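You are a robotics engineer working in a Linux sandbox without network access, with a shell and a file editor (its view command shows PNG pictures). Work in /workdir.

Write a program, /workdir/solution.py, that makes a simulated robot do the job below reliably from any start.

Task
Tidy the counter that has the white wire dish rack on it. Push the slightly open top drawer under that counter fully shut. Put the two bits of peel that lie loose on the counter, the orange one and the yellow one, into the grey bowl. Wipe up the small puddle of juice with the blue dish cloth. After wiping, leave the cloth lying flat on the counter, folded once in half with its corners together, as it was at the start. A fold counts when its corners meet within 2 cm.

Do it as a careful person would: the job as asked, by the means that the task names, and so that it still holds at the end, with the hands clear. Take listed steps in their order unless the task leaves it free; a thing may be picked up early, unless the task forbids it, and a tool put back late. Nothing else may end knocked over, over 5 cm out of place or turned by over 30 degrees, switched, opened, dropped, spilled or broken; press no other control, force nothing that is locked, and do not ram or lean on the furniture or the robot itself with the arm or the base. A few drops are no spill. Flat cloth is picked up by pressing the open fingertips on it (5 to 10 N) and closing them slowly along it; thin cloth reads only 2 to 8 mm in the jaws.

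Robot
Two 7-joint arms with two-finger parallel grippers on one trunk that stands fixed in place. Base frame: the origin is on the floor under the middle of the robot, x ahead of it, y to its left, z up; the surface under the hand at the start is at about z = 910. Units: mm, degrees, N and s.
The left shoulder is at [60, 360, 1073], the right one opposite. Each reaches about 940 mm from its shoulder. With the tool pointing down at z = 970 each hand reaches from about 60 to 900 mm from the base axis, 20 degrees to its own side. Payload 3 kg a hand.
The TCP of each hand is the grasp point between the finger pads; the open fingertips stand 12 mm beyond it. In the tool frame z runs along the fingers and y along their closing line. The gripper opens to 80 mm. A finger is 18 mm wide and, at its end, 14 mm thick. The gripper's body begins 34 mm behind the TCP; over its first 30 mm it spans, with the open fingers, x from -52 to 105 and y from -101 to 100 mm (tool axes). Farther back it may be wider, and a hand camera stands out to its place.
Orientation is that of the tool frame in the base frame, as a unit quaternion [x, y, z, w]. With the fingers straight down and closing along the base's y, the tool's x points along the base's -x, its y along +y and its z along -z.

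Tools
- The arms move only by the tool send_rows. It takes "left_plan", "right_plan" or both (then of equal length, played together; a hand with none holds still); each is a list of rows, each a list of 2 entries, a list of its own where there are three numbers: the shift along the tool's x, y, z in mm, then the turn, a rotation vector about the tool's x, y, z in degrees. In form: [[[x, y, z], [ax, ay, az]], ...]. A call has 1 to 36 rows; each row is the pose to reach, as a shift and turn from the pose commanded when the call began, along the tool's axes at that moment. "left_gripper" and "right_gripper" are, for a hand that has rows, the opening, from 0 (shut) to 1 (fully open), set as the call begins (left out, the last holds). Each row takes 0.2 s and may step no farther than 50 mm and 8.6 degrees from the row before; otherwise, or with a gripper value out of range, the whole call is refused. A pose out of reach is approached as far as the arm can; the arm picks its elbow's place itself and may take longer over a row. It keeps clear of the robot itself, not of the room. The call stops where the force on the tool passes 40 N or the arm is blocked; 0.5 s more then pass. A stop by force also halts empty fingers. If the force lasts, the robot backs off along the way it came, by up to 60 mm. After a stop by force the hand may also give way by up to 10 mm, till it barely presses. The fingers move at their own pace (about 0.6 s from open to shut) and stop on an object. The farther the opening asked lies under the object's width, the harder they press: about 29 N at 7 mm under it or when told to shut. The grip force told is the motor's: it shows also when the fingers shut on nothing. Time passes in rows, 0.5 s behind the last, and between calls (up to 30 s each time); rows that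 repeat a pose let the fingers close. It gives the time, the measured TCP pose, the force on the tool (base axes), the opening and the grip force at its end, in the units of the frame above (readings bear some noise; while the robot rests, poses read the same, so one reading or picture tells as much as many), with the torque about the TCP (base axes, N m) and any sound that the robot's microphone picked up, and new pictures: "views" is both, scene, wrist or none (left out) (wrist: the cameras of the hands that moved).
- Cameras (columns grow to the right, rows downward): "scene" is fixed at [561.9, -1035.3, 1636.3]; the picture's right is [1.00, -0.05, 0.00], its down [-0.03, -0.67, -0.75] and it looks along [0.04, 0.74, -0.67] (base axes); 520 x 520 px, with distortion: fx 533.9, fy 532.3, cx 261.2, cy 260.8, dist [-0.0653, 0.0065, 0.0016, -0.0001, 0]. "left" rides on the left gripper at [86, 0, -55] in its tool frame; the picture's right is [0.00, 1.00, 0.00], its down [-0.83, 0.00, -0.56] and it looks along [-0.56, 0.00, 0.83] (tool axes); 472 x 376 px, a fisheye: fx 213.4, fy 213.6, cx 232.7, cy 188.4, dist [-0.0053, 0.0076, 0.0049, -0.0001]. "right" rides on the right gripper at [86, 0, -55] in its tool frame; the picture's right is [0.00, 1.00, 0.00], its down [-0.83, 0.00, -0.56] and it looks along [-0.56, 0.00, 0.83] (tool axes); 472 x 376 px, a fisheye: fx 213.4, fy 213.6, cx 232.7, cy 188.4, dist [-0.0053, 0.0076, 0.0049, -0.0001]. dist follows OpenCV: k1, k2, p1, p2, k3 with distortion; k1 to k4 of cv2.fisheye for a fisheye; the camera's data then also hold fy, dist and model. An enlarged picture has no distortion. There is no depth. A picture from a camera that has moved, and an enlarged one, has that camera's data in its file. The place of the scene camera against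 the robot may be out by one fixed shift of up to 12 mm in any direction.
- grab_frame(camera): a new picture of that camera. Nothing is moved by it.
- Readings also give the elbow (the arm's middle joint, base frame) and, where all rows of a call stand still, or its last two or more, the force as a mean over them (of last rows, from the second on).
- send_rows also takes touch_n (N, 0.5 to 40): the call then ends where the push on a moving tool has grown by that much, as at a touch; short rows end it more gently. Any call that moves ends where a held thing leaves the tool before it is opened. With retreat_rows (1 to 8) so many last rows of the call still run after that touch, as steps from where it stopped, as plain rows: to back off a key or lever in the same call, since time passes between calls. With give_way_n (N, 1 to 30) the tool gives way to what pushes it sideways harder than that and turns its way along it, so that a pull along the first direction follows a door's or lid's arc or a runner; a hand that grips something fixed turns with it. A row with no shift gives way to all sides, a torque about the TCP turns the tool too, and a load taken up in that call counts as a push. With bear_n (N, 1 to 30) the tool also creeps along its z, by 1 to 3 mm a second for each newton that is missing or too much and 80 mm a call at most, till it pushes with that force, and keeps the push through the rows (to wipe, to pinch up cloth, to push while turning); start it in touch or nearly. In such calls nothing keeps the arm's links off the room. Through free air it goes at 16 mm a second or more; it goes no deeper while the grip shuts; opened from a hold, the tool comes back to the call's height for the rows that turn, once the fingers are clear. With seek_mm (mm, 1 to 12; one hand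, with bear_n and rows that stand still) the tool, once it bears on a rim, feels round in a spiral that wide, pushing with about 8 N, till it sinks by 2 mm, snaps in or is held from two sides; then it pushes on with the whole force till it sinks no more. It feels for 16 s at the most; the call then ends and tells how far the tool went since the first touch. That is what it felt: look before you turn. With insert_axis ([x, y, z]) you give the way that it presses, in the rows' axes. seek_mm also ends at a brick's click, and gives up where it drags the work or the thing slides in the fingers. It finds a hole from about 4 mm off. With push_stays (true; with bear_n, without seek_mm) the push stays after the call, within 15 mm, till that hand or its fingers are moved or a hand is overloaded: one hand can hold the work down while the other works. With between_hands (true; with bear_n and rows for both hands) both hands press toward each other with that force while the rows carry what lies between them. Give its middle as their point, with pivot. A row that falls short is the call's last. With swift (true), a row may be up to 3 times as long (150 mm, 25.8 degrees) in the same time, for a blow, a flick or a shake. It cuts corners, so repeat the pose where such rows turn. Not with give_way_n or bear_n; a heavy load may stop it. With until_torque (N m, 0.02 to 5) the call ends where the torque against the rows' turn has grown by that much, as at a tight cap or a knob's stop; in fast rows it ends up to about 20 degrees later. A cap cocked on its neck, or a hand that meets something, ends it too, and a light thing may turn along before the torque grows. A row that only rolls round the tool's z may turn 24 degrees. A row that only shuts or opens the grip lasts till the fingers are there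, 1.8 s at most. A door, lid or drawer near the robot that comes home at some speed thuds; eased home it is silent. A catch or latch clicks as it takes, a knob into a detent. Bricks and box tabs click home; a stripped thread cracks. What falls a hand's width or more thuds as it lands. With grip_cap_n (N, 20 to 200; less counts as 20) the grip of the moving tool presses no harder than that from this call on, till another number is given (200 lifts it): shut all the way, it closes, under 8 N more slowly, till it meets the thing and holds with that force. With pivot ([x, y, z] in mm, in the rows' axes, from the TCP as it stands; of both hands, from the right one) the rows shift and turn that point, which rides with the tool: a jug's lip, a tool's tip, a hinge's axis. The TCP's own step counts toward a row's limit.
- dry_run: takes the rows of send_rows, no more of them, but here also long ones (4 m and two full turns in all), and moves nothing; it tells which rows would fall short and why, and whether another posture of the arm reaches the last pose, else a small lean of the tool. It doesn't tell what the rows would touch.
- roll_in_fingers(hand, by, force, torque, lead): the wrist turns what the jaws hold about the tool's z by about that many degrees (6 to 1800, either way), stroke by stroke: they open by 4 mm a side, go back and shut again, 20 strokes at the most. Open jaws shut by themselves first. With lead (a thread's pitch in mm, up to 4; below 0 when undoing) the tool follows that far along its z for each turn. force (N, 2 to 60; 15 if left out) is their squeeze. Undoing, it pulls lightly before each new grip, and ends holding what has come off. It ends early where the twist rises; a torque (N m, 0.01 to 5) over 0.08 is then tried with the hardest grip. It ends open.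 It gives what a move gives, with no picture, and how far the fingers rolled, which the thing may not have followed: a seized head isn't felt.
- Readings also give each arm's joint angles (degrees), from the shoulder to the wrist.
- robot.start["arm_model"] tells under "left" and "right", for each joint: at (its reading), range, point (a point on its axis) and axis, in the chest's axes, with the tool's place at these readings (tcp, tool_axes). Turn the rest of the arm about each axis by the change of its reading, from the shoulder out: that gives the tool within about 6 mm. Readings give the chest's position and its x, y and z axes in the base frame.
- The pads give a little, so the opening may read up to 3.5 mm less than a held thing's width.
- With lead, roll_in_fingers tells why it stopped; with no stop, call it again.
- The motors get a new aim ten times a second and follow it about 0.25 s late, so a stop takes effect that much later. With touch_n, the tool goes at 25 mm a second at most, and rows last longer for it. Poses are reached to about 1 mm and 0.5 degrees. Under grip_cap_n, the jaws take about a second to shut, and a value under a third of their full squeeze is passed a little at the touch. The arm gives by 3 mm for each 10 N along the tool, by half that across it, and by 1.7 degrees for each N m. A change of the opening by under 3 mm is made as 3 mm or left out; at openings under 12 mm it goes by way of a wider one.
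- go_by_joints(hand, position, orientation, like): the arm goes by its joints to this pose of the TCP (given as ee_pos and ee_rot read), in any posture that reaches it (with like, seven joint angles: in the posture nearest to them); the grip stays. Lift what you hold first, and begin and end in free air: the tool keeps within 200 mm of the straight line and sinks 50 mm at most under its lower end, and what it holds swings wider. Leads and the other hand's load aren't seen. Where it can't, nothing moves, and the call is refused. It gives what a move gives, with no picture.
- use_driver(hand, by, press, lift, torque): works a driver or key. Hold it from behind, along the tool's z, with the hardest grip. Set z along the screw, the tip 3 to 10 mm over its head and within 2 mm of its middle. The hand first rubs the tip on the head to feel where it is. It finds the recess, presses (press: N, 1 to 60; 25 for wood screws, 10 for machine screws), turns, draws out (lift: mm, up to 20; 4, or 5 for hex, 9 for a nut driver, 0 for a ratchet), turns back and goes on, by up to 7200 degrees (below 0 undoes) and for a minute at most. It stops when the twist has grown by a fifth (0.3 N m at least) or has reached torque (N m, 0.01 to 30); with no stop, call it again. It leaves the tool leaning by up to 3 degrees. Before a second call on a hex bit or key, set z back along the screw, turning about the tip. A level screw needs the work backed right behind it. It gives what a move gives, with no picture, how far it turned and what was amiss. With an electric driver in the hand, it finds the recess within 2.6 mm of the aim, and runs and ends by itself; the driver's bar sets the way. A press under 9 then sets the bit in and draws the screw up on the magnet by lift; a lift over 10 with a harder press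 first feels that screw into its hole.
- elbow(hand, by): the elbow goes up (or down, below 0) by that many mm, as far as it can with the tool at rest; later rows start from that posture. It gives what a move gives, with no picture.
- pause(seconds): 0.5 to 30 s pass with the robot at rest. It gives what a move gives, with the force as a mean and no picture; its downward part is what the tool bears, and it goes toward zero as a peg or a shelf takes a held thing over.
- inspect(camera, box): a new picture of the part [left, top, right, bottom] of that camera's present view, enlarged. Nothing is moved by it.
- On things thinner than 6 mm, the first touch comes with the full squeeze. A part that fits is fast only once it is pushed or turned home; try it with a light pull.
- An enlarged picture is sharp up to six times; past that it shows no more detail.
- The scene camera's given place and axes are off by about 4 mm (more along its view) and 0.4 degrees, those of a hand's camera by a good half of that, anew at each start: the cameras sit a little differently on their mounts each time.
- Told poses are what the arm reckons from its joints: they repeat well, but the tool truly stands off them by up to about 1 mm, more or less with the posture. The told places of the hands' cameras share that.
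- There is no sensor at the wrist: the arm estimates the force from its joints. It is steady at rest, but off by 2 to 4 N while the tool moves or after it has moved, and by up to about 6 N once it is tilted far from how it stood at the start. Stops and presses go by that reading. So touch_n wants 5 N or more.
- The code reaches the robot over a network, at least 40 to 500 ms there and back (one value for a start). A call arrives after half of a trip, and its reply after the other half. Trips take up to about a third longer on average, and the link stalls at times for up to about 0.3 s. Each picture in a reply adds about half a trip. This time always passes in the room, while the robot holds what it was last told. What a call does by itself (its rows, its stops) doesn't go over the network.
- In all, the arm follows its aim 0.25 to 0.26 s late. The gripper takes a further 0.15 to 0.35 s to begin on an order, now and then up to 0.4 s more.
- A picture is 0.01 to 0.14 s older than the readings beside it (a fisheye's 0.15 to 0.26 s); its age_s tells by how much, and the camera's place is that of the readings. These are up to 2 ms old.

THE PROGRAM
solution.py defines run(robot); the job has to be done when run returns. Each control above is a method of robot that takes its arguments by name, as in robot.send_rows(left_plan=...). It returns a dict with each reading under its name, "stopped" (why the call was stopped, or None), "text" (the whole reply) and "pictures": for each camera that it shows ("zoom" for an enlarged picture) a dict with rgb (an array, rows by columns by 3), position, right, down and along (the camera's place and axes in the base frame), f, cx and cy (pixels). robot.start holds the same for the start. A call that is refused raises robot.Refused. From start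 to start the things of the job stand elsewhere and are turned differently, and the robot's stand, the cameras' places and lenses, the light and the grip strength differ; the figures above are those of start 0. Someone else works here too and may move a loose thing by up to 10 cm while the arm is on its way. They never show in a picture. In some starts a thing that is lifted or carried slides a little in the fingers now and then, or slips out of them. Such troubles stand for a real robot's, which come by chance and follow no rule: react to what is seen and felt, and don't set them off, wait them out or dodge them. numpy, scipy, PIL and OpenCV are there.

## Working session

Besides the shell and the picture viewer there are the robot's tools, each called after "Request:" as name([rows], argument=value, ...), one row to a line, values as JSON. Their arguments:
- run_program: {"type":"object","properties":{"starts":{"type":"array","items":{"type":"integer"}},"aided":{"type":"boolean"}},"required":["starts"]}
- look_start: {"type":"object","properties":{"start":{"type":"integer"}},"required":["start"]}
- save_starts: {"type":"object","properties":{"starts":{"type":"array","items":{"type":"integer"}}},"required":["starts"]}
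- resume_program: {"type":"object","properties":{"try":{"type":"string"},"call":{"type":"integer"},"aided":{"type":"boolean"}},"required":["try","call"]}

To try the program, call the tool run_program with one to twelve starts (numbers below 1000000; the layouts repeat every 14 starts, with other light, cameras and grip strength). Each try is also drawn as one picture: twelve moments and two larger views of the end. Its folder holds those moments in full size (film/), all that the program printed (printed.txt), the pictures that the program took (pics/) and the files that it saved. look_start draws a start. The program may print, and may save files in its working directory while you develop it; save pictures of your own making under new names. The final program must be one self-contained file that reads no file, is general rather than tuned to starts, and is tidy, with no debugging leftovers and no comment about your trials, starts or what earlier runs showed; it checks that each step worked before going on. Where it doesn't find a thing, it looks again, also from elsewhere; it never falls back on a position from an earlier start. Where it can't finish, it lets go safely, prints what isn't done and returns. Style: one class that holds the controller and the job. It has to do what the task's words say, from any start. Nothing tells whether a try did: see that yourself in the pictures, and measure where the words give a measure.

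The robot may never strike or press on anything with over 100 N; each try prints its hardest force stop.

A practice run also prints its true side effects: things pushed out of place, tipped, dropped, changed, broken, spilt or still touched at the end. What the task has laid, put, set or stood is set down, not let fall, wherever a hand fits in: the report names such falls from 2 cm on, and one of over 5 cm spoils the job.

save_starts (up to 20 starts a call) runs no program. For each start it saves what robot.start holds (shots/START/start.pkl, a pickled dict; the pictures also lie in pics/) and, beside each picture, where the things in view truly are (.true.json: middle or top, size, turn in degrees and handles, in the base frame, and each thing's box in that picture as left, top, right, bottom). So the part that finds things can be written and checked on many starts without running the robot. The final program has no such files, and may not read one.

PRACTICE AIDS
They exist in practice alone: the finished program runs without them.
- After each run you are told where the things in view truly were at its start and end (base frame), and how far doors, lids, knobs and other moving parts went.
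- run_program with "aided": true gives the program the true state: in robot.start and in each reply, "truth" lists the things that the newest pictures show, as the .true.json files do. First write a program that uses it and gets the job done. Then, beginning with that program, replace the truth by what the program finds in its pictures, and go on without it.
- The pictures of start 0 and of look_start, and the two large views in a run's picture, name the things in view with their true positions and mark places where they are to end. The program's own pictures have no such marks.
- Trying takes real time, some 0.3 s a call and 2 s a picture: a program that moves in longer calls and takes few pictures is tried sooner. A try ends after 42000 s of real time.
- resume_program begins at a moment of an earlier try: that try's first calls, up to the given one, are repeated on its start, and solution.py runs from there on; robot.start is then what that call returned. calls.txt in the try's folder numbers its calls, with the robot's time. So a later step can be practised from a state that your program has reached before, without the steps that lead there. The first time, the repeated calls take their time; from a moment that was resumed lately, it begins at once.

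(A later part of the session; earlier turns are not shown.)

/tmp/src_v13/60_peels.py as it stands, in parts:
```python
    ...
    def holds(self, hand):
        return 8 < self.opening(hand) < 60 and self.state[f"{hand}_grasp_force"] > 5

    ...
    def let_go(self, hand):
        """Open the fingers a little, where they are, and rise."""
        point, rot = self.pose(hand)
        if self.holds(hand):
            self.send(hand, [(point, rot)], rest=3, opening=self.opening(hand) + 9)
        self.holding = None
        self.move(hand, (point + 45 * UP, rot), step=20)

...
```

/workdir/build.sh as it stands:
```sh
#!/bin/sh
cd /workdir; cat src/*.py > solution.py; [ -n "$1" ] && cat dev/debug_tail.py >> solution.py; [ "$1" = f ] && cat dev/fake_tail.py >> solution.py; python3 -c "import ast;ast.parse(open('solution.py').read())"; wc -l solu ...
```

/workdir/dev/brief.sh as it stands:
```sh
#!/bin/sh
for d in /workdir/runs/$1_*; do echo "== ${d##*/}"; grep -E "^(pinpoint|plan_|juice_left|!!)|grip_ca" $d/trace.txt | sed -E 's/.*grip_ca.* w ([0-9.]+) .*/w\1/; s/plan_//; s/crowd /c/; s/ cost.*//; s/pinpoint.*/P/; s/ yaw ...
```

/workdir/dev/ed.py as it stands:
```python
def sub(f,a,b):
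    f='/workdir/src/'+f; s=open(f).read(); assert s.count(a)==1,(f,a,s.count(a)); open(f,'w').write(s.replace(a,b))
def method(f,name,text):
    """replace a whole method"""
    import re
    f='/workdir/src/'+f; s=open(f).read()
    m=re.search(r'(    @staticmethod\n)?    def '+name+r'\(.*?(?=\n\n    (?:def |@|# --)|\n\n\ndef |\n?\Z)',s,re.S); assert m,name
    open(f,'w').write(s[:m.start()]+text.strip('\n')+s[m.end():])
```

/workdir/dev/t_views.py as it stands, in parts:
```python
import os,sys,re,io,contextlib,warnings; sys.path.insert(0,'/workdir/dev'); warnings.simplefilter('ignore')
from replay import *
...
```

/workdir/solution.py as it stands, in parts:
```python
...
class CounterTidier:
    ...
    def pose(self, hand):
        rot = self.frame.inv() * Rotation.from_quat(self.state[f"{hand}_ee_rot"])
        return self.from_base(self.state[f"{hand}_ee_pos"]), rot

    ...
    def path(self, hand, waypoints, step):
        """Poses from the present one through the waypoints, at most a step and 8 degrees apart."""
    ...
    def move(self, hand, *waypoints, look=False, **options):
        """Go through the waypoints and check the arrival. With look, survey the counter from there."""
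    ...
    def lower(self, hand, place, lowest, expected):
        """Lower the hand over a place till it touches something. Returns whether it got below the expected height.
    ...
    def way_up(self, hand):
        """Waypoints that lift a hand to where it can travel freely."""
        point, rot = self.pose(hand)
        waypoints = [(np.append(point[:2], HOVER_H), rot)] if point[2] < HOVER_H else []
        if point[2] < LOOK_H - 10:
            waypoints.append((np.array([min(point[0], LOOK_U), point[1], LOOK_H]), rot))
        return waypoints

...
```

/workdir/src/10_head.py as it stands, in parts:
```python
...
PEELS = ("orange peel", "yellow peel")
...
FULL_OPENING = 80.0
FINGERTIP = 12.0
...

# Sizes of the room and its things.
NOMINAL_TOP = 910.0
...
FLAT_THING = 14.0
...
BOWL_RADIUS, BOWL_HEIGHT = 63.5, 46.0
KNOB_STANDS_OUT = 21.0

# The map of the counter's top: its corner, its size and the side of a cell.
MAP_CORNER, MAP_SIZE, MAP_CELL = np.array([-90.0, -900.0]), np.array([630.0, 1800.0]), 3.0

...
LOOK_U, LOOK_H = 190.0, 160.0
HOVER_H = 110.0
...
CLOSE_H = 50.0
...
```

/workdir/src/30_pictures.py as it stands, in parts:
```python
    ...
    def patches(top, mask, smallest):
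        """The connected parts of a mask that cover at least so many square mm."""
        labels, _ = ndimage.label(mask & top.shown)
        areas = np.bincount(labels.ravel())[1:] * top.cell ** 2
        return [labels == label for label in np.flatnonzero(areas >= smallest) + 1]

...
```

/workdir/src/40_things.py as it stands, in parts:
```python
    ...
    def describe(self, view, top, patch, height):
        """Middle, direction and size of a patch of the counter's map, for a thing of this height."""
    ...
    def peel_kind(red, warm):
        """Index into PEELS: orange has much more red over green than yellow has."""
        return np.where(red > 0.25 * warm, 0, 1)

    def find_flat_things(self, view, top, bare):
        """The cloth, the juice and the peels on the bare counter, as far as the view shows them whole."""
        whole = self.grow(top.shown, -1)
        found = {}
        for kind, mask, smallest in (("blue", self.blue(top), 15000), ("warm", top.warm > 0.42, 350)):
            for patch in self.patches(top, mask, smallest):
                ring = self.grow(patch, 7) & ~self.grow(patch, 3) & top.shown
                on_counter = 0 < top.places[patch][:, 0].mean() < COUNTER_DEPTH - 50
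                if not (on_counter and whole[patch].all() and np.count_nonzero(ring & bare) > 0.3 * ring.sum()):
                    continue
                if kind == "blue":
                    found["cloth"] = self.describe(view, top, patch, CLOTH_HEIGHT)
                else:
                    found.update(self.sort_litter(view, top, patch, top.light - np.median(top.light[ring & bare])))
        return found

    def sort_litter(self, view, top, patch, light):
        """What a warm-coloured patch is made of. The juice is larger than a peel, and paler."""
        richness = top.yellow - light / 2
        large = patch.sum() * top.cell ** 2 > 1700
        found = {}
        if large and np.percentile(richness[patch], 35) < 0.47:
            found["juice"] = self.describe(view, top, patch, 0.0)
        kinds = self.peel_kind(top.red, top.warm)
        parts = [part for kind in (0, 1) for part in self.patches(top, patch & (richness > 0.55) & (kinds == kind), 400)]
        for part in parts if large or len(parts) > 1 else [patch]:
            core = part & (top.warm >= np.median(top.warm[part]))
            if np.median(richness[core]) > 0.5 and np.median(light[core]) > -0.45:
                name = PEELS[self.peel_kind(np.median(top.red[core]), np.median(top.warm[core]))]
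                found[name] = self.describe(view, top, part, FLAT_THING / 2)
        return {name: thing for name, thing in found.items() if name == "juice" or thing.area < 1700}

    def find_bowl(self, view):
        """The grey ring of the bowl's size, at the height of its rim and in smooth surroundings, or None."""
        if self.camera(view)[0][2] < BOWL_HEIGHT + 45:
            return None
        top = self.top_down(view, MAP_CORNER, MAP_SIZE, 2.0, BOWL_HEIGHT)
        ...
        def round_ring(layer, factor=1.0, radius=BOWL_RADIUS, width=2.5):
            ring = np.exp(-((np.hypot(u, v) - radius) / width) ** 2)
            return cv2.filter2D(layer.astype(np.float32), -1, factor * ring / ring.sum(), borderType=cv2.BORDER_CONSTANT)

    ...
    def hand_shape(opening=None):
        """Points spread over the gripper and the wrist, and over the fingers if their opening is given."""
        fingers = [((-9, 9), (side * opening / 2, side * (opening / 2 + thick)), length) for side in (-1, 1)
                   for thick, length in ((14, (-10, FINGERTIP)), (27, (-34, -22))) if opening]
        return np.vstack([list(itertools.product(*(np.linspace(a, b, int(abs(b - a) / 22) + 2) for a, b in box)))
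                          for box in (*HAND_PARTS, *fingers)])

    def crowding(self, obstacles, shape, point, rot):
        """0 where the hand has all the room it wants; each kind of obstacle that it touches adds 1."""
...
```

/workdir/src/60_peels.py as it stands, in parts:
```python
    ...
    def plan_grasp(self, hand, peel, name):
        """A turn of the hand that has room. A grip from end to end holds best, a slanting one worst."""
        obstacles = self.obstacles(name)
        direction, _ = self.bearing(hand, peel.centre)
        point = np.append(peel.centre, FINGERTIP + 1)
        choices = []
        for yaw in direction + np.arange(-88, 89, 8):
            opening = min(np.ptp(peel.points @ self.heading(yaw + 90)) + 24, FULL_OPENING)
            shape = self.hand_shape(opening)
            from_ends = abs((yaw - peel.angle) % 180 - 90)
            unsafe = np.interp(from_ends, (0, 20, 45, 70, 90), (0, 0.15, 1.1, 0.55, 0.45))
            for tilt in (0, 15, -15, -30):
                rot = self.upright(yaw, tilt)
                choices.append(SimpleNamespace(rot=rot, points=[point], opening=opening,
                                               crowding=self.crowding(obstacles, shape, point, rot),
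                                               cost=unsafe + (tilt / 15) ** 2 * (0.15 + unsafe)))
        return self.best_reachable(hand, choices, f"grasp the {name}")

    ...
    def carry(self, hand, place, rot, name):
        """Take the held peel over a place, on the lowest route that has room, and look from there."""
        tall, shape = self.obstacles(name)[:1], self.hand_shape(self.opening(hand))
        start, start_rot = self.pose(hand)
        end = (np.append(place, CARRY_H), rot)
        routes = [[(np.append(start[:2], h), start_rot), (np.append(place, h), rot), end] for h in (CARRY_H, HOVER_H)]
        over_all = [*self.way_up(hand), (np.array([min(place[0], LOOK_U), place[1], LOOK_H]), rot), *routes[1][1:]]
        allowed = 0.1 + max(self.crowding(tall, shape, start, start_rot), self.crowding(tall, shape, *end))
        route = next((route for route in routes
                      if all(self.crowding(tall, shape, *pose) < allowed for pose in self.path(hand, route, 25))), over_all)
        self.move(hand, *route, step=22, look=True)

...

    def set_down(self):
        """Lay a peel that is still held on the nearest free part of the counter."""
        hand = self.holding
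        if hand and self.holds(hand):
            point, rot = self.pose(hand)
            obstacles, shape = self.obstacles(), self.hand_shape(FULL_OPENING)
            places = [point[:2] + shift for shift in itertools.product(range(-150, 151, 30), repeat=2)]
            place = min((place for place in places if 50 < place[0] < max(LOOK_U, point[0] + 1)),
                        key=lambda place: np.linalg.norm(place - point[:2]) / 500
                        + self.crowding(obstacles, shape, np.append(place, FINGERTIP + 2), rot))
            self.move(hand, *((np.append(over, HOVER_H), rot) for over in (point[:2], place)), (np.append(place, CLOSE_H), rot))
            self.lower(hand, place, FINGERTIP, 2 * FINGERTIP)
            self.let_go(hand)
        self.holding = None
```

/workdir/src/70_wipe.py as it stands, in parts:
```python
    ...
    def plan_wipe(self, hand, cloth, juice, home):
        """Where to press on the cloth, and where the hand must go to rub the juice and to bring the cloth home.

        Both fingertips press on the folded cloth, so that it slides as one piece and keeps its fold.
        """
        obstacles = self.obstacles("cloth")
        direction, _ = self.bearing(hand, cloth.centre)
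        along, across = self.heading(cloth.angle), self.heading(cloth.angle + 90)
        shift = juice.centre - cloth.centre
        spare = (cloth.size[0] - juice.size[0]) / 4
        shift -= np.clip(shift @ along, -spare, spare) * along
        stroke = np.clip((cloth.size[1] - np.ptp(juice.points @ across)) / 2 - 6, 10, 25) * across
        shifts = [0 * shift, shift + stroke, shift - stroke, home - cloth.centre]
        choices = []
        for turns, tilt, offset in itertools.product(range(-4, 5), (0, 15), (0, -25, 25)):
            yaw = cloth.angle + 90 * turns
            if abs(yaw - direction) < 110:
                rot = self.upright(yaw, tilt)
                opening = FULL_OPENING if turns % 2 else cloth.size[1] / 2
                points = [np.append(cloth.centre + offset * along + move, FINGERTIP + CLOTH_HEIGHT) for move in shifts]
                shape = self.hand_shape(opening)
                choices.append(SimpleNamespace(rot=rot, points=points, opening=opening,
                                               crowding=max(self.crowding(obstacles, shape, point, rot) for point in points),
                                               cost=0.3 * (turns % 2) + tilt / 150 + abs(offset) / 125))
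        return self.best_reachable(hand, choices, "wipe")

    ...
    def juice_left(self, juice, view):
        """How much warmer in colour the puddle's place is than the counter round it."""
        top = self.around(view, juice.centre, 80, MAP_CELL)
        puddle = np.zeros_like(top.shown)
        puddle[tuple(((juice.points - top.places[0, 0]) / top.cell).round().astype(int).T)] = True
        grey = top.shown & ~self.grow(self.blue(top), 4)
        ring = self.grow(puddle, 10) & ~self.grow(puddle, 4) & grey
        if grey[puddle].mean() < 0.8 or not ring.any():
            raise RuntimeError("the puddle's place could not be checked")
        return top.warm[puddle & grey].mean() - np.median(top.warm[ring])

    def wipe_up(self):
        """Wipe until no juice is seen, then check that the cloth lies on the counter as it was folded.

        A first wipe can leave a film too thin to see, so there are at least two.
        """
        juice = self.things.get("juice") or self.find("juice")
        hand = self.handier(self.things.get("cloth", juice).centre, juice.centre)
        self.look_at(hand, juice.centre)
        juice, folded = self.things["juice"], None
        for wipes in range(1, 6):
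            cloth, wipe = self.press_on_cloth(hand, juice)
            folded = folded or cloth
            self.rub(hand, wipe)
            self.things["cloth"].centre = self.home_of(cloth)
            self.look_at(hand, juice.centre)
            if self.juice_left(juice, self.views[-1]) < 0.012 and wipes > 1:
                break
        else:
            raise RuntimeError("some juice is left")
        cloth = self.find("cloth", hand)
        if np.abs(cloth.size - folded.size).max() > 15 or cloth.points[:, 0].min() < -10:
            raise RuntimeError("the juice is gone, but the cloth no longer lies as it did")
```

```bash
cd /workdir && cat > /tmp/e.py <<'EOF'
import sys; sys.path.insert(0,'/workdir/dev')
from ed import *
sub('10_head.py','KNOB_STANDS_OUT = 21.0\n','KNOB_STANDS_OUT = 21.0\nLONGEST_PEEL, LONGEST_PUDDLE = 62.0, 120.0\nLARGEST_PEEL = 1700.0\n')
sub('10_head.py','# Sizes of the room and its things.','# Sizes of the room and its things; areas are in square mm.')
method('40_things.py','sort_litter','''
    def sort_litter(self, view, top, patch, light):
        """What a warm-coloured patch is made of. The juice is larger than a peel, and paler."""
        richness = top.yellow - light / 2
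        large = patch.sum() * top.cell ** 2 > LARGEST_PEEL
        found = {}
        if large and np.percentile(richness[patch], 35) < 0.47:
            puddle = self.describe(view, top, patch, 0.0)
            if puddle.size[0] < LONGEST_PUDDLE:
                found["juice"] = puddle
        kinds, rich = self.peel_kind(top.red, top.warm), patch & (richness > 0.55)
        parts = [part for kind in (0, 1) for part in self.patches(top, rich & (kinds == kind), 400)]
        for part in parts if large or len(parts) > 1 else [patch]:
            core = part & (top.warm >= np.median(top.warm[part]))
            peel = self.describe(view, top, part, FLAT_THING / 2)
            small = peel.area < LARGEST_PEEL and peel.size[0] < LONGEST_PEEL
            if small and np.median(richness[core]) > 0.5 and np.median(light[core]) > -0.45:
                found[PEELS[self.peel_kind(np.median(top.red[core]), np.median(top.warm[core]))]] = peel
        return found
''')
sub('60_peels.py','(0, 20, 45, 70, 90), (0, 0.15, 1.1, 0.55, 0.45))','(0, 12, 22, 45, 70, 90), (0, 0.1, 0.8, 1.1, 0.7, 0.45))')
method('60_peels.py','set_down','''
    def set_down(self):
        """Lay a peel that is still held on a free part of the counter nearby."""
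        hand = self.holding
        if hand and self.holds(hand):
            point, rot = self.pose(hand)
            obstacles, shape = self.obstacles(), self.hand_shape(FULL_OPENING)
            spots = [np.array([u, point[1] + side, FINGERTIP + 2])
                     for u in np.linspace(70, LOOK_U, 5) for side in np.linspace(-150, 150, 11)]
            place = min(spots, key=lambda spot: np.linalg.norm(spot - point) / 500
                        + self.crowding(obstacles, shape, spot, rot))[:2]
            self.move(hand, *self.way_up(hand), *((np.append(place, h), rot) for h in (LOOK_H, CLOSE_H)))
            self.lower(hand, place, FINGERTIP, 2 * FINGERTIP)
            self.let_go(hand)
        self.holding = None
''')
s=open('/workdir/src/30_pictures.py').read(); open('/workdir/src/30_pictures.py','w').write('\n'+s)
EOF
python3 /tmp/e.py; ./build.sh; awk 'length>120{print FILENAME":"FNR": "length; print}' src/*.py; python3 -m pyflakes solution.py 2>&1 | head; for c in $(grep -oE '^[A-Z_, ]+ =' solution.py | tr -d '=,'); do n=$(grep -cw $c solution.py); [ $n -lt 2 ] && echo unused $c; done; for m in $(grep -oP '(?<=def )\w+' solution.py); do n=$(grep -cw $m solution.py); [ $n -lt 2 ] && echo unused $m; done
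```

```text
1071 solution.py
src/40_things.py:72: 121
            return cv2.filter2D(layer.astype(np.float32), -1, factor * ring / ring.sum(), borderType=cv2.BORDER_CONSTANT)
src/40_things.py:74: 125
        roundness = round_ring((du ** 2 - dv ** 2) * weight, np.cos(twice)) + round_ring(2 * du * dv * weight, np.sin(twice))
src/40_things.py:94: 130
                covered |= np.linalg.norm(sight - self.things["bowl"].centre, axis=2) < BOWL_RADIUS - 0.3 * (BOWL_HEIGHT - height)
src/50_drawer.py:38: 123
        others = [other[0] for other in knobs if np.abs(other - knob)[1:].min() < 20 < np.abs(other - knob)[1:].max() - 60]
src/60_peels.py:89: 124
                      if all(self.crowding(tall, shape, *pose) < allowed for pose in self.path(hand, route, 25))), over_all)
src/70_wipe.py:26: 125
                                               crowding=max(self.crowding(obstacles, shape, point, rot) for point in points),
src/70_wipe.py:43: 124
            self.move(hand, *((np.append(place, h), wipe.rot) for h in (HOVER_H, CLOSE_H)), opening=wipe.opening, look=True)
python3.13: No module named pyflakes
unused __init__
unused run
```

```bash
cd /workdir && cat > /tmp/e.py <<'EOF'
import sys; sys.path.insert(0,'/workdir/dev')
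from ed import *
sub('40_things.py','''            return cv2.filter2D(layer.astype(np.float32), -1, factor * ring / ring.sum(), borderType=cv2.BORDER_CONSTANT)
''','''            return cv2.filter2D(np.float32(layer), -1, factor * ring / ring.sum(), borderType=cv2.BORDER_CONSTANT)
''')
sub('40_things.py','''        roundness = round_ring((du ** 2 - dv ** 2) * weight, np.cos(twice)) + round_ring(2 * du * dv * weight, np.sin(twice))
''','''        roundness = round_ring((du ** 2 - dv ** 2) * weight, np.cos(twice))
        roundness += round_ring(2 * du * dv * weight, np.sin(twice))
''')
sub('40_things.py','''                covered |= np.linalg.norm(sight - self.things["bowl"].centre, axis=2) < BOWL_RADIUS - 0.3 * (BOWL_HEIGHT - height)
''','''                radius = BOWL_RADIUS - 0.3 * (BOWL_HEIGHT - height)
                covered |= np.linalg.norm(sight - self.things["bowl"].centre, axis=2) < radius
''')
sub('50_drawer.py','''        others = [other[0] for other in knobs if np.abs(other - knob)[1:].min() < 20 < np.abs(other - knob)[1:].max() - 60]
        return np.median(others) - knob[0] if others else None''','''        offsets = [other - knob for other in knobs]
        depths = [u for u, v, h in offsets if min(abs(v), abs(h)) < 20 and max(abs(v), abs(h)) > 80]
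        return np.median(depths) if depths else None''')
sub('60_peels.py','''        route = next((route for route in routes
                      if all(self.crowding(tall, shape, *pose) < allowed for pose in self.path(hand, route, 25))), over_all)
        self.move(hand, *route, step=22, look=True)''','''        roomy = (route for route in routes
                 if all(self.crowding(tall, shape, *pose) < allowed for pose in self.path(hand, route, 25)))
        self.move(hand, *next(roomy, over_all), step=22, look=True)''')
sub('70_wipe.py','''                choices.append(SimpleNamespace(rot=rot, points=points, opening=opening,
                                               crowding=max(self.crowding(obstacles, shape, point, rot) for point in points),
''','''                crowding = max(self.crowding(obstacles, shape, point, rot) for point in points)
                choices.append(SimpleNamespace(rot=rot, points=points, opening=opening, crowding=crowding,
''')
sub('70_wipe.py','''            self.move(hand, *((np.append(place, h), wipe.rot) for h in (HOVER_H, CLOSE_H)), opening=wipe.opening, look=True)
''','''            self.move(hand, *((np.append(place, h), wipe.rot) for h in (HOVER_H, CLOSE_H)),
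                      opening=wipe.opening, look=True)
''')
sub('70_wipe.py','''        """How much warmer in colour the puddle's place is than the counter round it."""''','''        """How much warmer in colour the puddle's place is than the counter round it (infinite if it is hidden)."""''')
sub('70_wipe.py','''            raise RuntimeError("the puddle's place could not be checked")
''','''            return np.inf
''')
sub('70_wipe.py','''raise RuntimeError("some juice is left")''','''raise RuntimeError("the puddle's place is not seen to be clean")''')
EOF
python3 /tmp/e.py; ./build.sh; awk 'length>120{print FILENAME":"FNR": "length; print}' src/*.py; python3 /tmp/f.py; python3 dev/t_knobs.py 013_start140 013_start150 009_start105; cat dev/fake_tail.py
```

```text
1075 solution.py
 0:  5  3 10 jc |  1:  1  2  8 jc |  2:  6  4  3 jc |  3:  2  2  8 jc |  4:  1  1  6 jc |  5:  3  4  7 jc |  6:  4  5  ? jc |
 7:  5  4  9 jc |  8:  3  4  6 jc |  9:  2  1  4 jc | 10:  3  4  8 jc | 11:  2  1  3 jc | 12:  3  6  6 jc | 13:  4  4  7 jc |
14:  2  2  6 jc | 15:  1  2  7 jc | 16:  4  4  6 jc | 17:  1  1  5 jc | 18:  0  2  3 jc | 19:  2  4  8 jc | 20:  4  6  ? jc |
21:  1  3  4 jc | 22:  5  8  8 jc | 23:  3  4  2 jc | 24:  4  5  7 jc | 25:  5  3  5 jc | 26:  5  5 11 jc | 27:  9  6  7 jc |
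28:  3  3  4 jc | 29:  3  3  8 jc | 30:  1  2  4 jc | 31:  3  3  5 jc | 32:  2  2  7 jc | 33:  1  1  6 jc | 34:  3  4  ? jc |
35:  3  2  8 jc | 36:  8  6  8 jc | 37:  5  5 12 jc | 38:  2  2  6 jc | 39:  5  4 10 jc | 40:  4  5  8 jc | 41:  4  1  5 jc |
42:  2  3  3 jc | 43:  1  1  6 jc | 44:  2  2  7 jc | 45:  4  3  8 jc | 46:  7  8  4 jc | 47:  2  2  8 jc | 48:  2  6 -- jc |
49:  8  6 14 jc | 50:  2  5  7 jc | 53:  6  3 13 jc | 62:  3  4  ? jc |
76:  4  6  ? jc |
013_start140 [5:-,-3][4:-2][7:-,60,-5][6:-0,-4]  |  [7:-,60,-4][6:59,-3][7:-,60,-5][6:-0,-4]  |  
013_start150 [4:-0][3:-1][6:58,-2][6:0,1]  |  [6:60,-0][5:60,-31][6:58,-2][6:0,1]  |  
009_start105 [6:60,-0][6:6,1]  |  [6:60,-0][6:6,1]  |  


_done = set()
def _stale(method, key, shift):
    f = getattr(CounterTidier, method)
    def g(self, *a, **k):
        o = f(self, *a, **k); name = key(a)
        if name and name not in _done:
            _done.add(name); t = a[2] if method == 'lay_in_bowl' else o
            t.centre = t.centre + shift[name]; t.points = t.points + shift[name]; _log('STALE', name)
        return o
    setattr(CounterTidier, method, g)
_stale('pinpoint', lambda a: a[0], {'orange peel': np.array([10., 70.]), 'yellow peel': np.array([-20., 25.])})
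_stale('find', lambda a: a[0] if a[0] in ('bowl', 'cloth') else None, {'bowl': np.array([-30., 75.]), 'cloth': np.array([0., -45.])})
```

```bash
cd /workdir && ./build.sh d
```

```text
1121 solution.py
```

Request:
run_program(starts=[149,172,175,180,181,191,204,220])

```text
start 149: the program ran to its end; ended at 193 s after 59 calls; force stops 0; side effects: none; picture: runs/014_start149/film.png
truly, at the start (base frame, mm): towel cabinet top drawer middle [763.0, 76.0, 761.0], slid to 60.0 (shut 0.0, open 400.0); orange peel middle [674.0, -345.0, 922.0], turned 102.0 degrees; scrap bowl top [808.0, -472.0, 920.0], turned 91.0 degrees; lemon rind middle [646.0, -56.0, 922.0], turned -79.0 degrees; dish cloth middle [710.0, 101.0, 921.0], its own corners [[599.0, 156.0, 918.0], [599.0, 152.0, 925.0], [819.0, 150.0, 924.0], [819.0, 154.0, 918.0]], 52% lying open; sink counter top [895.0, -215.0, 915.0], turned -90.0 degrees; scrap bowl middle [808.0, -472.0, 938.0], turned 91.0 degrees; mug middle [704.0, -619.0, 963.0], turned -150.0 degrees
truly, at the end (base frame, mm): towel cabinet top drawer middle [823.0, 76.0, 761.0], slid to 0.0 (shut 0.0, open 400.0); orange peel middle [816.0, -450.0, 932.0], turned -42.0 degrees; scrap bowl top [808.0, -472.0, 920.0], turned 91.0 degrees; lemon rind middle [832.0, -472.0, 933.0], turned -92.0 degrees; dish cloth middle [709.0, 97.0, 921.0], its own corners [[598.0, 153.0, 918.0], [599.0, 149.0, 925.0], [819.0, 143.0, 924.0], [818.0, 147.0, 918.0]], 53% lying open; sink counter top [895.0, -215.0, 915.0], turned -90.0 degrees; mug middle [704.0, -619.0, 963.0], turned -150.0 degrees
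truly, parts that move: towel cabinet top drawer slides from 0 (shut) to 400 (open) mm: 60 at the start, -0 to 60 on the way, 0 at the end; towel cabinet second drawer slides from 0 (shut) to 400 (open) mm: 0 at the start, 0 to 0 on the way, 0 at the end; towel cabinet third drawer slides from 0 (shut) to 400 (open) mm: 0 at the start, 0 to 0 on the way, 0 at the end; cutlery cabinet top drawer slides from 0 (shut) to 400 (open) mm: 0 at the start, 0 to 0 on the way, 0 at the end; cutlery cabinet second drawer slides from 0 (shut) to 400 (open) mm: 0 at the start, 0 to 0 on the way, 0 at the end; dishwasher power button slides from 0 (shut) to 2 (open) mm: -0 at the start, -0 to -0 on the way, -0 at the end
9 stopped in row 26 (right hand): the force on the tool changed by as mu heard: thud
The counter is tidy.

start 172: the program ran to its end; ended at 200 s after 59 calls; force stops 0; side effects: none; picture: runs/014_start172/film.png
truly, at the start (base frame, mm): towel cabinet top drawer middle [763.0, 76.0, 761.0], slid to 60.0 (shut 0.0, open 400.0); orange peel middle [732.0, -257.0, 922.0], turned -112.0 degrees; scrap bowl top [868.0, -322.0, 920.0], turned -7.0 degrees; lemon rind middle [722.0, -197.0, 922.0], turned -20.0 degrees; dish cloth middle [710.0, 101.0, 921.0], its own corners [[599.0, 156.0, 918.0], [599.0, 152.0, 925.0], [819.0, 150.0, 924.0], [819.0, 154.0, 918.0]], 52% lying open; sink counter top [895.0, -215.0, 915.0], turned -90.0 degrees; scrap bowl middle [868.0, -322.0, 938.0], turned -7.0 degrees; potato peel middle [868.0, -322.0, 927.0], turned -7.0 degrees
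truly, at the end (base frame, mm): towel cabinet top drawer middle [823.0, 76.0, 761.0], slid to -0.0 (shut 0.0, open 400.0); orange peel middle [887.0, -308.0, 931.0], turned -49.0 degrees; scrap bowl top [868.0, -322.0, 920.0], turned -7.0 degrees; lemon rind middle [855.0, -345.0, 926.0], turned -37.0 degrees; dish cloth middle [710.0, 95.0, 921.0], its own corners [[600.0, 152.0, 918.0], [601.0, 148.0, 925.0], [820.0, 141.0, 924.0], [820.0, 145.0, 918.0]], 52% lying open; sink counter top [895.0, -215.0, 915.0], turned -90.0 degrees; mug middle [704.0, -619.0, 963.0], turned -150.0 degrees
truly, parts that move: towel cabinet top drawer slides from 0 (shut) to 400 (open) mm: 60 at the start, -0 to 60 on the way, -0 at the end; towel cabinet second drawer slides from 0 (shut) to 400 (open) mm: 0 at the start, 0 to 0 on the way, 0 at the end; towel cabinet third drawer slides from 0 (shut) to 400 (open) mm: 0 at the start, 0 to 0 on the way, 0 at the end; cutlery cabinet top drawer slides from 0 (shut) to 400 (open) mm: 0 at the start, 0 to 0 on the way, 0 at the end; cutlery cabinet second drawer slides from 0 (shut) to 400 (open) mm: 0 at the start, 0 to 0 on the way, 0 at the end
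9 stopped in row 26 (right hand): the force on the tool changed by as mu heard: thud
The counter is tidy.

start 175: the program ran to its end; ended at 183 s after 61 calls; force stops 0; side effects: none; picture: runs/014_start175/film.png
truly, at the start (base frame, mm): towel cabinet top drawer middle [813.0, 26.0, 761.0], slid to 60.0 (shut 0.0, open 400.0); orange peel middle [773.0, -384.0, 922.0], turned 153.0 degrees; scrap bowl top [701.0, -510.0, 920.0], turned 23.0 degrees; lemon rind middle [794.0, -216.0, 922.0], turned -111.0 degrees; dish cloth middle [760.0, 51.0, 921.0], its own corners [[649.0, 106.0, 918.0], [649.0, 102.0, 925.0], [869.0, 100.0, 924.0], [869.0, 104.0, 918.0]], 52% lying open; sink counter top [945.0, -265.0, 915.0], turned -90.0 degrees
truly, at the end (base frame, mm): towel cabinet top drawer middle [873.0, 26.0, 761.0], slid to 0.0 (shut 0.0, open 400.0); orange peel middle [719.0, -517.0, 928.0], turned 47.0 degrees; scrap bowl top [701.0, -510.0, 920.0], turned 23.0 degrees; lemon rind middle [695.0, -534.0, 932.0], turned 167.0 degrees; dish cloth middle [761.0, 45.0, 921.0], its own corners [[651.0, 101.0, 918.0], [651.0, 97.0, 925.0], [871.0, 91.0, 924.0], [870.0, 95.0, 918.0]], 51% lying open; sink counter top [945.0, -265.0, 915.0], turned -90.0 degrees; potato peel middle [693.0, -505.0, 927.0], turned 37.0 degrees; scrap bowl middle [701.0, -510.0, 938.0], turned 23.0 degrees
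truly, parts that move: towel cabinet top drawer slides from 0 (shut) to 400 (open) mm: 60 at the start, -0 to 60 on the way, 0 at the end; towel cabinet second drawer slides from 0 (shut) to 400 (open) mm: 0 at the start, 0 to 0 on the way, 0 at the end; towel cabinet third drawer slides from 0 (shut) to 400 (open) mm: 0 at the start, 0 to 0 on the way, 0 at the end; cutlery cabinet top drawer slides from 0 (shut) to 400 (open) mm: 0 at the start, 0 to 0 on the way, 0 at the end; cutlery cabinet second drawer slides from 0 (shut) to 400 (open) mm: 0 at the start, 0 to 0 on the way, 0 at the end; dishwasher program dial turns from 0 (shut) to 240 (open) degrees: 0 at the start, 0 to 0 on the way, 0 at the end
8 stopped in row 25 (right hand): the force on the tool changed by as mu heard: thud
The counter is tidy.

start 180: the program ran to its end; ended at 177 s after 55 calls; force stops 0; side effects: none; picture: runs/014_start180/film.png
truly, at the start (base frame, mm): towel cabinet top drawer middle [763.0, 76.0, 761.0], slid to 60.0 (shut 0.0, open 400.0); orange peel middle [769.0, -195.0, 922.0], turned -61.0 degrees; scrap bowl top [694.0, -422.0, 920.0], turned -125.0 degrees; lemon rind middle [629.0, -4.0, 922.0], turned 156.0 degrees; dish cloth middle [710.0, 101.0, 921.0], its own corners [[599.0, 156.0, 918.0], [599.0, 152.0, 925.0], [819.0, 150.0, 924.0], [819.0, 154.0, 918.0]], 52% lying open; sink counter top [895.0, -215.0, 915.0], turned -90.0 degrees; scrap bowl middle [694.0, -422.0, 938.0], turned -125.0 degrees; potato peel middle [694.0, -422.0, 927.0], turned -125.0 degrees; mug middle [704.0, -619.0, 963.0], turned -150.0 degrees
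truly, at the end (base frame, mm): towel cabinet top drawer middle [823.0, 76.0, 761.0], slid to -0.0 (shut 0.0, open 400.0); orange peel middle [717.0, -424.0, 931.0], turned -80.0 degrees; scrap bowl top [694.0, -422.0, 920.0], turned -125.0 degrees; lemon rind middle [675.0, -407.0, 931.0], turned -104.0 degrees; dish cloth middle [708.0, 96.0, 921.0], its own corners [[598.0, 154.0, 918.0], [599.0, 150.0, 925.0], [818.0, 142.0, 924.0], [818.0, 146.0, 918.0]], 53% lying open; sink counter top [895.0, -215.0, 915.0], turned -90.0 degrees; scrap bowl middle [694.0, -422.0, 938.0], turned -125.0 degrees; potato peel middle [692.0, -423.0, 927.0], turned -126.0 degrees; mug middle [704.0, -619.0, 963.0], turned -150.0 degrees
truly, parts that move: towel cabinet top drawer slides from 0 (shut) to 400 (open) mm: 60 at the start, -0 to 60 on the way, -0 at the end; towel cabinet second drawer slides from 0 (shut) to 400 (open) mm: 0 at the start, 0 to 0 on the way, 0 at the end; towel cabinet third drawer slides from 0 (shut) to 400 (open) mm: 0 at the start, 0 to 0 on the way, 0 at the end; cutlery cabinet top drawer slides from 0 (shut) to 400 (open) mm: 0 at the start, 0 to 0 on the way, 0 at the end; hand soap pump slides from 0 (shut) to 16 (open) mm: -0 at the start, -0 to -0 on the way, -0 at the end; cutlery cabinet second drawer slides from 0 (shut) to 400 (open) mm: 0 at the start, 0 to 0 on the way, 0 at the end
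8 stopped in row 29 (right hand): the force on the tool changed by as mu heard: thud
32 stopped in row 23 (right hand): the held thing left the tool; the comm
!! lay_in_bowl the right hand was stopped: stopped in row 23 (right hand): the held thing left the tool; the commanded pose is now the measured one
The counter is tidy.

start 181: the program ran to its end; ended at 195 s after 58 calls; force stops 0; side effects: none; picture: runs/014_start181/film.png
truly, at the start (base frame, mm): towel cabinet top drawer middle [763.0, 26.0, 761.0], slid to 60.0 (shut 0.0, open 400.0); orange peel middle [761.0, -252.0, 922.0], turned 37.0 degrees; scrap bowl top [650.0, -456.0, 920.0], turned 16.0 degrees; lemon rind middle [642.0, -267.0, 922.0], turned 128.0 degrees; dish cloth middle [710.0, 51.0, 921.0], its own corners [[599.0, 106.0, 918.0], [599.0, 102.0, 925.0], [819.0, 100.0, 924.0], [819.0, 104.0, 918.0]], 52% lying open; sink counter top [895.0, -265.0, 915.0], turned -90.0 degrees; scrap bowl middle [650.0, -456.0, 938.0], turned 16.0 degrees; potato peel middle [650.0, -456.0, 927.0], turned 16.0 degrees
truly, at the end (base frame, mm): towel cabinet top drawer middle [823.0, 26.0, 761.0], slid to 0.0 (shut 0.0, open 400.0); orange peel middle [661.0, -435.0, 931.0], turned -12.0 degrees; scrap bowl top [650.0, -456.0, 920.0], turned 16.0 degrees; lemon rind middle [668.0, -466.0, 932.0], turned 52.0 degrees; dish cloth middle [710.0, 43.0, 921.0], its own corners [[600.0, 100.0, 918.0], [600.0, 96.0, 925.0], [820.0, 89.0, 924.0], [820.0, 94.0, 918.0]], 50% lying open; sink counter top [895.0, -265.0, 915.0], turned -90.0 degrees; scrap bowl middle [650.0, -456.0, 938.0], turned 16.0 degrees; potato peel middle [648.0, -456.0, 927.0], turned 16.0 degrees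; mug middle [704.0, -669.0, 963.0], turned -150.0 degrees
truly, parts that move: towel cabinet top drawer slides from 0 (shut) to 400 (open) mm: 60 at the start, -0 to 60 on the way, 0 at the end; towel cabinet second drawer slides from 0 (shut) to 400 (open) mm: 0 at the start, 0 to 0 on the way, 0 at the end; towel cabinet third drawer slides from 0 (shut) to 400 (open) mm: 0 at the start, 0 to 0 on the way, 0 at the end; cutlery cabinet top drawer slides from 0 (shut) to 400 (open) mm: 0 at the start, 0 to 0 on the way, 0 at the end; cutlery cabinet second drawer slides from 0 (shut) to 400 (open) mm: 0 at the start, 0 to 0 on the way, 0 at the end; dishwasher power button slides from 0 (shut) to 2 (open) mm: -0 at the start, -0 to -0 on the way, -0 at the end
9 stopped in row 30 (right hand): the force on the tool changed by as mu heard: thud
The counter is tidy.

start 191: the program ran to its end; ended at 181 s after 58 calls; force stops 0; side effects: none; picture: runs/014_start191/film.png
truly, at the start (base frame, mm): towel cabinet top drawer middle [763.0, 76.0, 761.0], slid to 60.0 (shut 0.0, open 400.0); orange peel middle [674.0, -345.0, 922.0], turned 102.0 degrees; scrap bowl top [808.0, -472.0, 920.0], turned 91.0 degrees; lemon rind middle [646.0, -56.0, 922.0], turned -79.0 degrees; dish cloth middle [710.0, 101.0, 921.0], its own corners [[599.0, 156.0, 918.0], [599.0, 152.0, 925.0], [819.0, 150.0, 924.0], [819.0, 154.0, 918.0]], 52% lying open; sink counter top [895.0, -215.0, 915.0], turned -90.0 degrees; scrap bowl middle [808.0, -472.0, 938.0], turned 91.0 degrees; potato peel middle [808.0, -472.0, 927.0], turned 91.0 degrees; mug middle [704.0, -620.0, 963.0], turned -150.0 degrees
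truly, at the end (base frame, mm): towel cabinet top drawer middle [823.0, 76.0, 761.0], slid to 0.0 (shut 0.0, open 400.0); orange peel middle [829.0, -469.0, 927.0], turned 100.0 degrees; scrap bowl top [808.0, -472.0, 920.0], turned 91.0 degrees; lemon rind middle [805.0, -498.0, 932.0], turned -170.0 degrees; dish cloth middle [707.0, 97.0, 921.0], its own corners [[597.0, 153.0, 918.0], [597.0, 149.0, 925.0], [817.0, 144.0, 924.0], [817.0, 148.0, 918.0]], 53% lying open; sink counter top [895.0, -215.0, 915.0], turned -90.0 degrees; mug middle [704.0, -620.0, 963.0], turned -150.0 degrees
truly, parts that move: towel cabinet top drawer slides from 0 (shut) to 400 (open) mm: 60 at the start, -0 to 60 on the way, 0 at the end; towel cabinet second drawer slides from 0 (shut) to 400 (open) mm: 0 at the start, 0 to 0 on the way, 0 at the end; towel cabinet third drawer slides from 0 (shut) to 400 (open) mm: 0 at the start, 0 to 0 on the way, 0 at the end; cutlery cabinet top drawer slides from 0 (shut) to 400 (open) mm: 0 at the start, 0 to 0 on the way, 0 at the end; hand soap pump slides from 0 (shut) to 16 (open) mm: -0 at the start, -0 to -0 on the way, -0 at the end; cutlery cabinet second drawer slides from 0 (shut) to 400 (open) mm: 0 at the start, 0 to 0 on the way, 0 at the end; dishwasher program dial turns from 0 (shut) to 240 (open) degrees: 0 at the start, 0 to 0 on the way, 0 at the end
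8 stopped in row 23 (right hand): the force on the tool changed by as mu heard: thud
The counter is tidy.

start 204: the program ran to its end; ended at 179 s after 58 calls; force stops 0; side effects: none; picture: runs/014_start204/film.png
truly, at the start (base frame, mm): towel cabinet top drawer middle [763.0, 76.0, 761.0], slid to 60.0 (shut 0.0, open 400.0); orange peel middle [642.0, -2.0, 922.0], turned 154.0 degrees; scrap bowl top [675.0, -344.0, 920.0], turned -111.0 degrees; lemon rind middle [871.0, -318.0, 922.0], turned -58.0 degrees; dish cloth middle [710.0, 101.0, 921.0], its own corners [[599.0, 156.0, 918.0], [599.0, 152.0, 925.0], [819.0, 150.0, 924.0], [819.0, 154.0, 918.0]], 52% lying open; sink counter top [895.0, -215.0, 915.0], turned -90.0 degrees; scrap bowl middle [675.0, -344.0, 938.0], turned -111.0 degrees; potato peel middle [675.0, -344.0, 927.0], turned -111.0 degrees; dish rack middle [990.0, 10.0, 978.0], turned -90.0 degrees
truly, at the end (base frame, mm): towel cabinet top drawer middle [823.0, 76.0, 761.0], slid to 0.0 (shut 0.0, open 400.0); orange peel middle [694.0, -335.0, 931.0], turned 126.0 degrees; scrap bowl top [675.0, -344.0, 920.0], turned -111.0 degrees; lemon rind middle [681.0, -366.0, 932.0], turned 24.0 degrees; dish cloth middle [709.0, 96.0, 921.0], its own corners [[599.0, 153.0, 918.0], [599.0, 148.0, 925.0], [819.0, 142.0, 924.0], [819.0, 146.0, 918.0]], 53% lying open; sink counter top [895.0, -215.0, 915.0], turned -90.0 degrees; scrap bowl middle [675.0, -344.0, 938.0], turned -111.0 degrees; potato peel middle [672.0, -345.0, 927.0], turned -111.0 degrees; mug middle [704.0, -620.0, 963.0], turned -150.0 degrees
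truly, parts that move: towel cabinet top drawer slides from 0 (shut) to 400 (open) mm: 60 at the start, -0 to 60 on the way, 0 at the end; towel cabinet second drawer slides from 0 (shut) to 400 (open) mm: 0 at the start, 0 to 0 on the way, 0 at the end; towel cabinet third drawer slides from 0 (shut) to 400 (open) mm: 0 at the start, 0 to 0 on the way, 0 at the end; hand soap pump slides from 0 (shut) to 16 (open) mm: -0 at the start, -0 to -0 on the way, -0 at the end
8 stopped in row 30 (right hand): the force on the tool changed by as mu heard: thud
The counter is tidy.

start 220: the program ran to its end; ended at 189 s after 59 calls; force stops 0; side effects: none; picture: runs/014_start220/film.png
truly, at the start (base frame, mm): towel cabinet top drawer middle [763.0, 76.0, 761.0], slid to 60.0 (shut 0.0, open 400.0); orange peel middle [637.0, -226.0, 922.0], turned 119.0 degrees; scrap bowl top [820.0, -410.0, 920.0], turned -109.0 degrees; lemon rind middle [767.0, -289.0, 922.0], turned 113.0 degrees; dish cloth middle [710.0, 101.0, 921.0], its own corners [[599.0, 156.0, 918.0], [599.0, 152.0, 925.0], [819.0, 150.0, 924.0], [819.0, 154.0, 918.0]], 52% lying open; sink counter top [895.0, -215.0, 915.0], turned -90.0 degrees
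truly, at the end (base frame, mm): towel cabinet top drawer middle [823.0, 76.0, 761.0], slid to -0.0 (shut 0.0, open 400.0); orange peel middle [843.0, -392.0, 927.0], turned 125.0 degrees; scrap bowl top [820.0, -410.0, 920.0], turned -109.0 degrees; lemon rind middle [833.0, -423.0, 931.0], turned 94.0 degrees; dish cloth middle [708.0, 96.0, 921.0], its own corners [[597.0, 153.0, 918.0], [598.0, 148.0, 925.0], [817.0, 142.0, 924.0], [817.0, 147.0, 918.0]], 53% lying open; sink counter top [895.0, -215.0, 915.0], turned -90.0 degrees; mug middle [704.0, -620.0, 963.0], turned -150.0 degrees
truly, parts that move: towel cabinet top drawer slides from 0 (shut) to 400 (open) mm: 60 at the start, -0 to 60 on the way, -0 at the end; towel cabinet second drawer slides from 0 (shut) to 400 (open) mm: 0 at the start, 0 to 0 on the way, 0 at the end; towel cabinet third drawer slides from 0 (shut) to 400 (open) mm: 0 at the start, 0 to 0 on the way, 0 at the end; cutlery cabinet top drawer slides from 0 (shut) to 400 (open) mm: 0 at the start, 0 to 0 on the way, 0 at the end; hand soap pump slides from 0 (shut) to 16 (open) mm: -0 at the start, -0 to -0 on the way, -0 at the end; cutlery cabinet second drawer slides from 0 (shut) to 400 (open) mm: 0 at the start, 0 to 0 on the way, 0 at the end
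8  heard: thud
The counter is tidy.
```

```bash
cd /workdir && ls runs | tail -9 && dev/brief.sh 014 && grep -B6 -A7 '!! lay_in' runs/014_start180/trace.txt | cut -c1-190; tail -c 300 solution.py
```

```text
013_start151
014_start149
014_start172
014_start175
014_start180
014_start181
014_start191
014_start204
014_start220
== 014_start149
P;grasp 10/0;w41.2;release -108/0;P;grasp 4/0;w41.2;release 12/0;wipe -1/0;0.020;wipe -2/0;0.002;
== 014_start172
P;grasp -31/0 c0.02;w41.6;release 23/15 c0.03;P;grasp 62/0;w41.1;release 63/15;wipe -1/0;0.022;wipe -2/0;0.001;
== 014_start175
P;grasp 54/-15;w41.4;release -23/0;P;grasp -29/15;w41.2;release -93/0;wipe -2/15;wipe -2/15;0.022;wipe -2/15;wipe -2/15;0.002;
== 014_start180
P;grasp 29/15 c0.01;w40.7;release 14/0;P;grasp 64/0;w40.7;release 94/0;!! lay_in_bowl the right hand was stopped: stopped in row 23 (right hand): the held thing left the tool; the commanded pose is now the measured one;wipe -2/0;0.031;wipe -2/0;0.002;
== 014_start181
P;grasp 33/0 c0.07;w26.3;release 31/0;P;grasp 25/0;w41.2;release -39/0;wipe -1/0;0.020;wipe -2/0;0.002;
== 014_start191
P;grasp 9/0;w41.2;release 12/0;P;grasp 3/0;w41.2;release -99/0;wipe -1/0;0.035;wipe -1/0;0.002;
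== 014_start204
P;grasp 64/0;w40.9;release 21/0;P;grasp 35/15;w40.0;release 91/0;wipe -1/0;0.024;wipe -2/0;0.003;
== 014_start220
P;grasp 29/0;w40.8;release 47/0;P;grasp -74/0;w25.0;release -63/0;wipe -2/0;0.033;wipe -3/0;0.001;
touch_counter top 915.5
  [31] 103.7 {'right_p': 7, 'grip_ca': 20, 'right_g': 0.0} [630.0, -3.8, 927.5] F [-1, 0, 0] w 40.7 18.1 q [11, 33, 25, 97, -17, 54, -22] 
pick_up ok
bowl_contents (796, {'orange peel': 794.25, 'yellow peel': 0.0})
plan_release yaw 94 tilt 0 crowd 0.00 cost 0.36 at [696, -408]
  [32] 109.0 {'right_p': 24, 'views': 'wrist'} [695.5, -408.5, 982.4] F [0, -1, 0] w 24.3 0.1 q [-23, 22, 20, 104, -9, 56, -93] stopped in row 23 (right hand): the held thing left the tool; 
!! lay_in_bowl the right hand was stopped: stopped in row 23 (right hand): the held thing left the tool; the commanded pose is now the measured one
  [33] 113.3 {'right_p': 18, 'views': 'wrist', 'right_g': 1.0} [696.9, -423.8, 1075.2] F [1, 0, 0] w 80.2 0.0 q [-14, 16, 10, 97, -3, 68, -1] 
survey {'bowl': ([697, -424], 1.0)}
bowl_contents (1237, {'orange peel': 848.25, 'yellow peel': 783.0})
  [34] 116.4 {'right_p': 7, 'right_g': 1.0} [398.5, -449.9, 1175.5] F [0, 1, 1] w 80.2 0.1 q [-20, -38, 4, 139, 2, 79, -2] 
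  [35] 120.3 {'left_pl': 16, 'views': 'wrist', 'left_gr': 1.0} [703.9, -32.2, 1076.4] F [-2, 0, 4] w 80.2 0.0 q [24, 43, 12, 54, -8, 83, 19] 
survey {'cloth': ([712, 97], 24197.79, 218.0, 110.0), 'juice': ([729, -48], 2979.0)}
  [36] 122.4 {'left_pl': 5, 'views': 'wrist', 'left_gr': 1.0} [711.6, 96.6, 1075.4] F [-2, -1, 1] w 80.2 0.1 q [14, 29, 10, 78, -5, 74, 14] 
 in ('pick_up', 'lay_in_bowl'): _wrap(_n, lambda s, a, o: 'ok')
def run(robot):
    spy = _Spy(robot)
    try: CounterTidier(spy).tidy()
    except Exception: _tb.print_exc(); print(_tb.format_exc())
    open('trace.txt', 'w').write('\n'.join(_T) + '\n')
    _pk.dump(spy.log, open('log.pkl', 'wb'))
```

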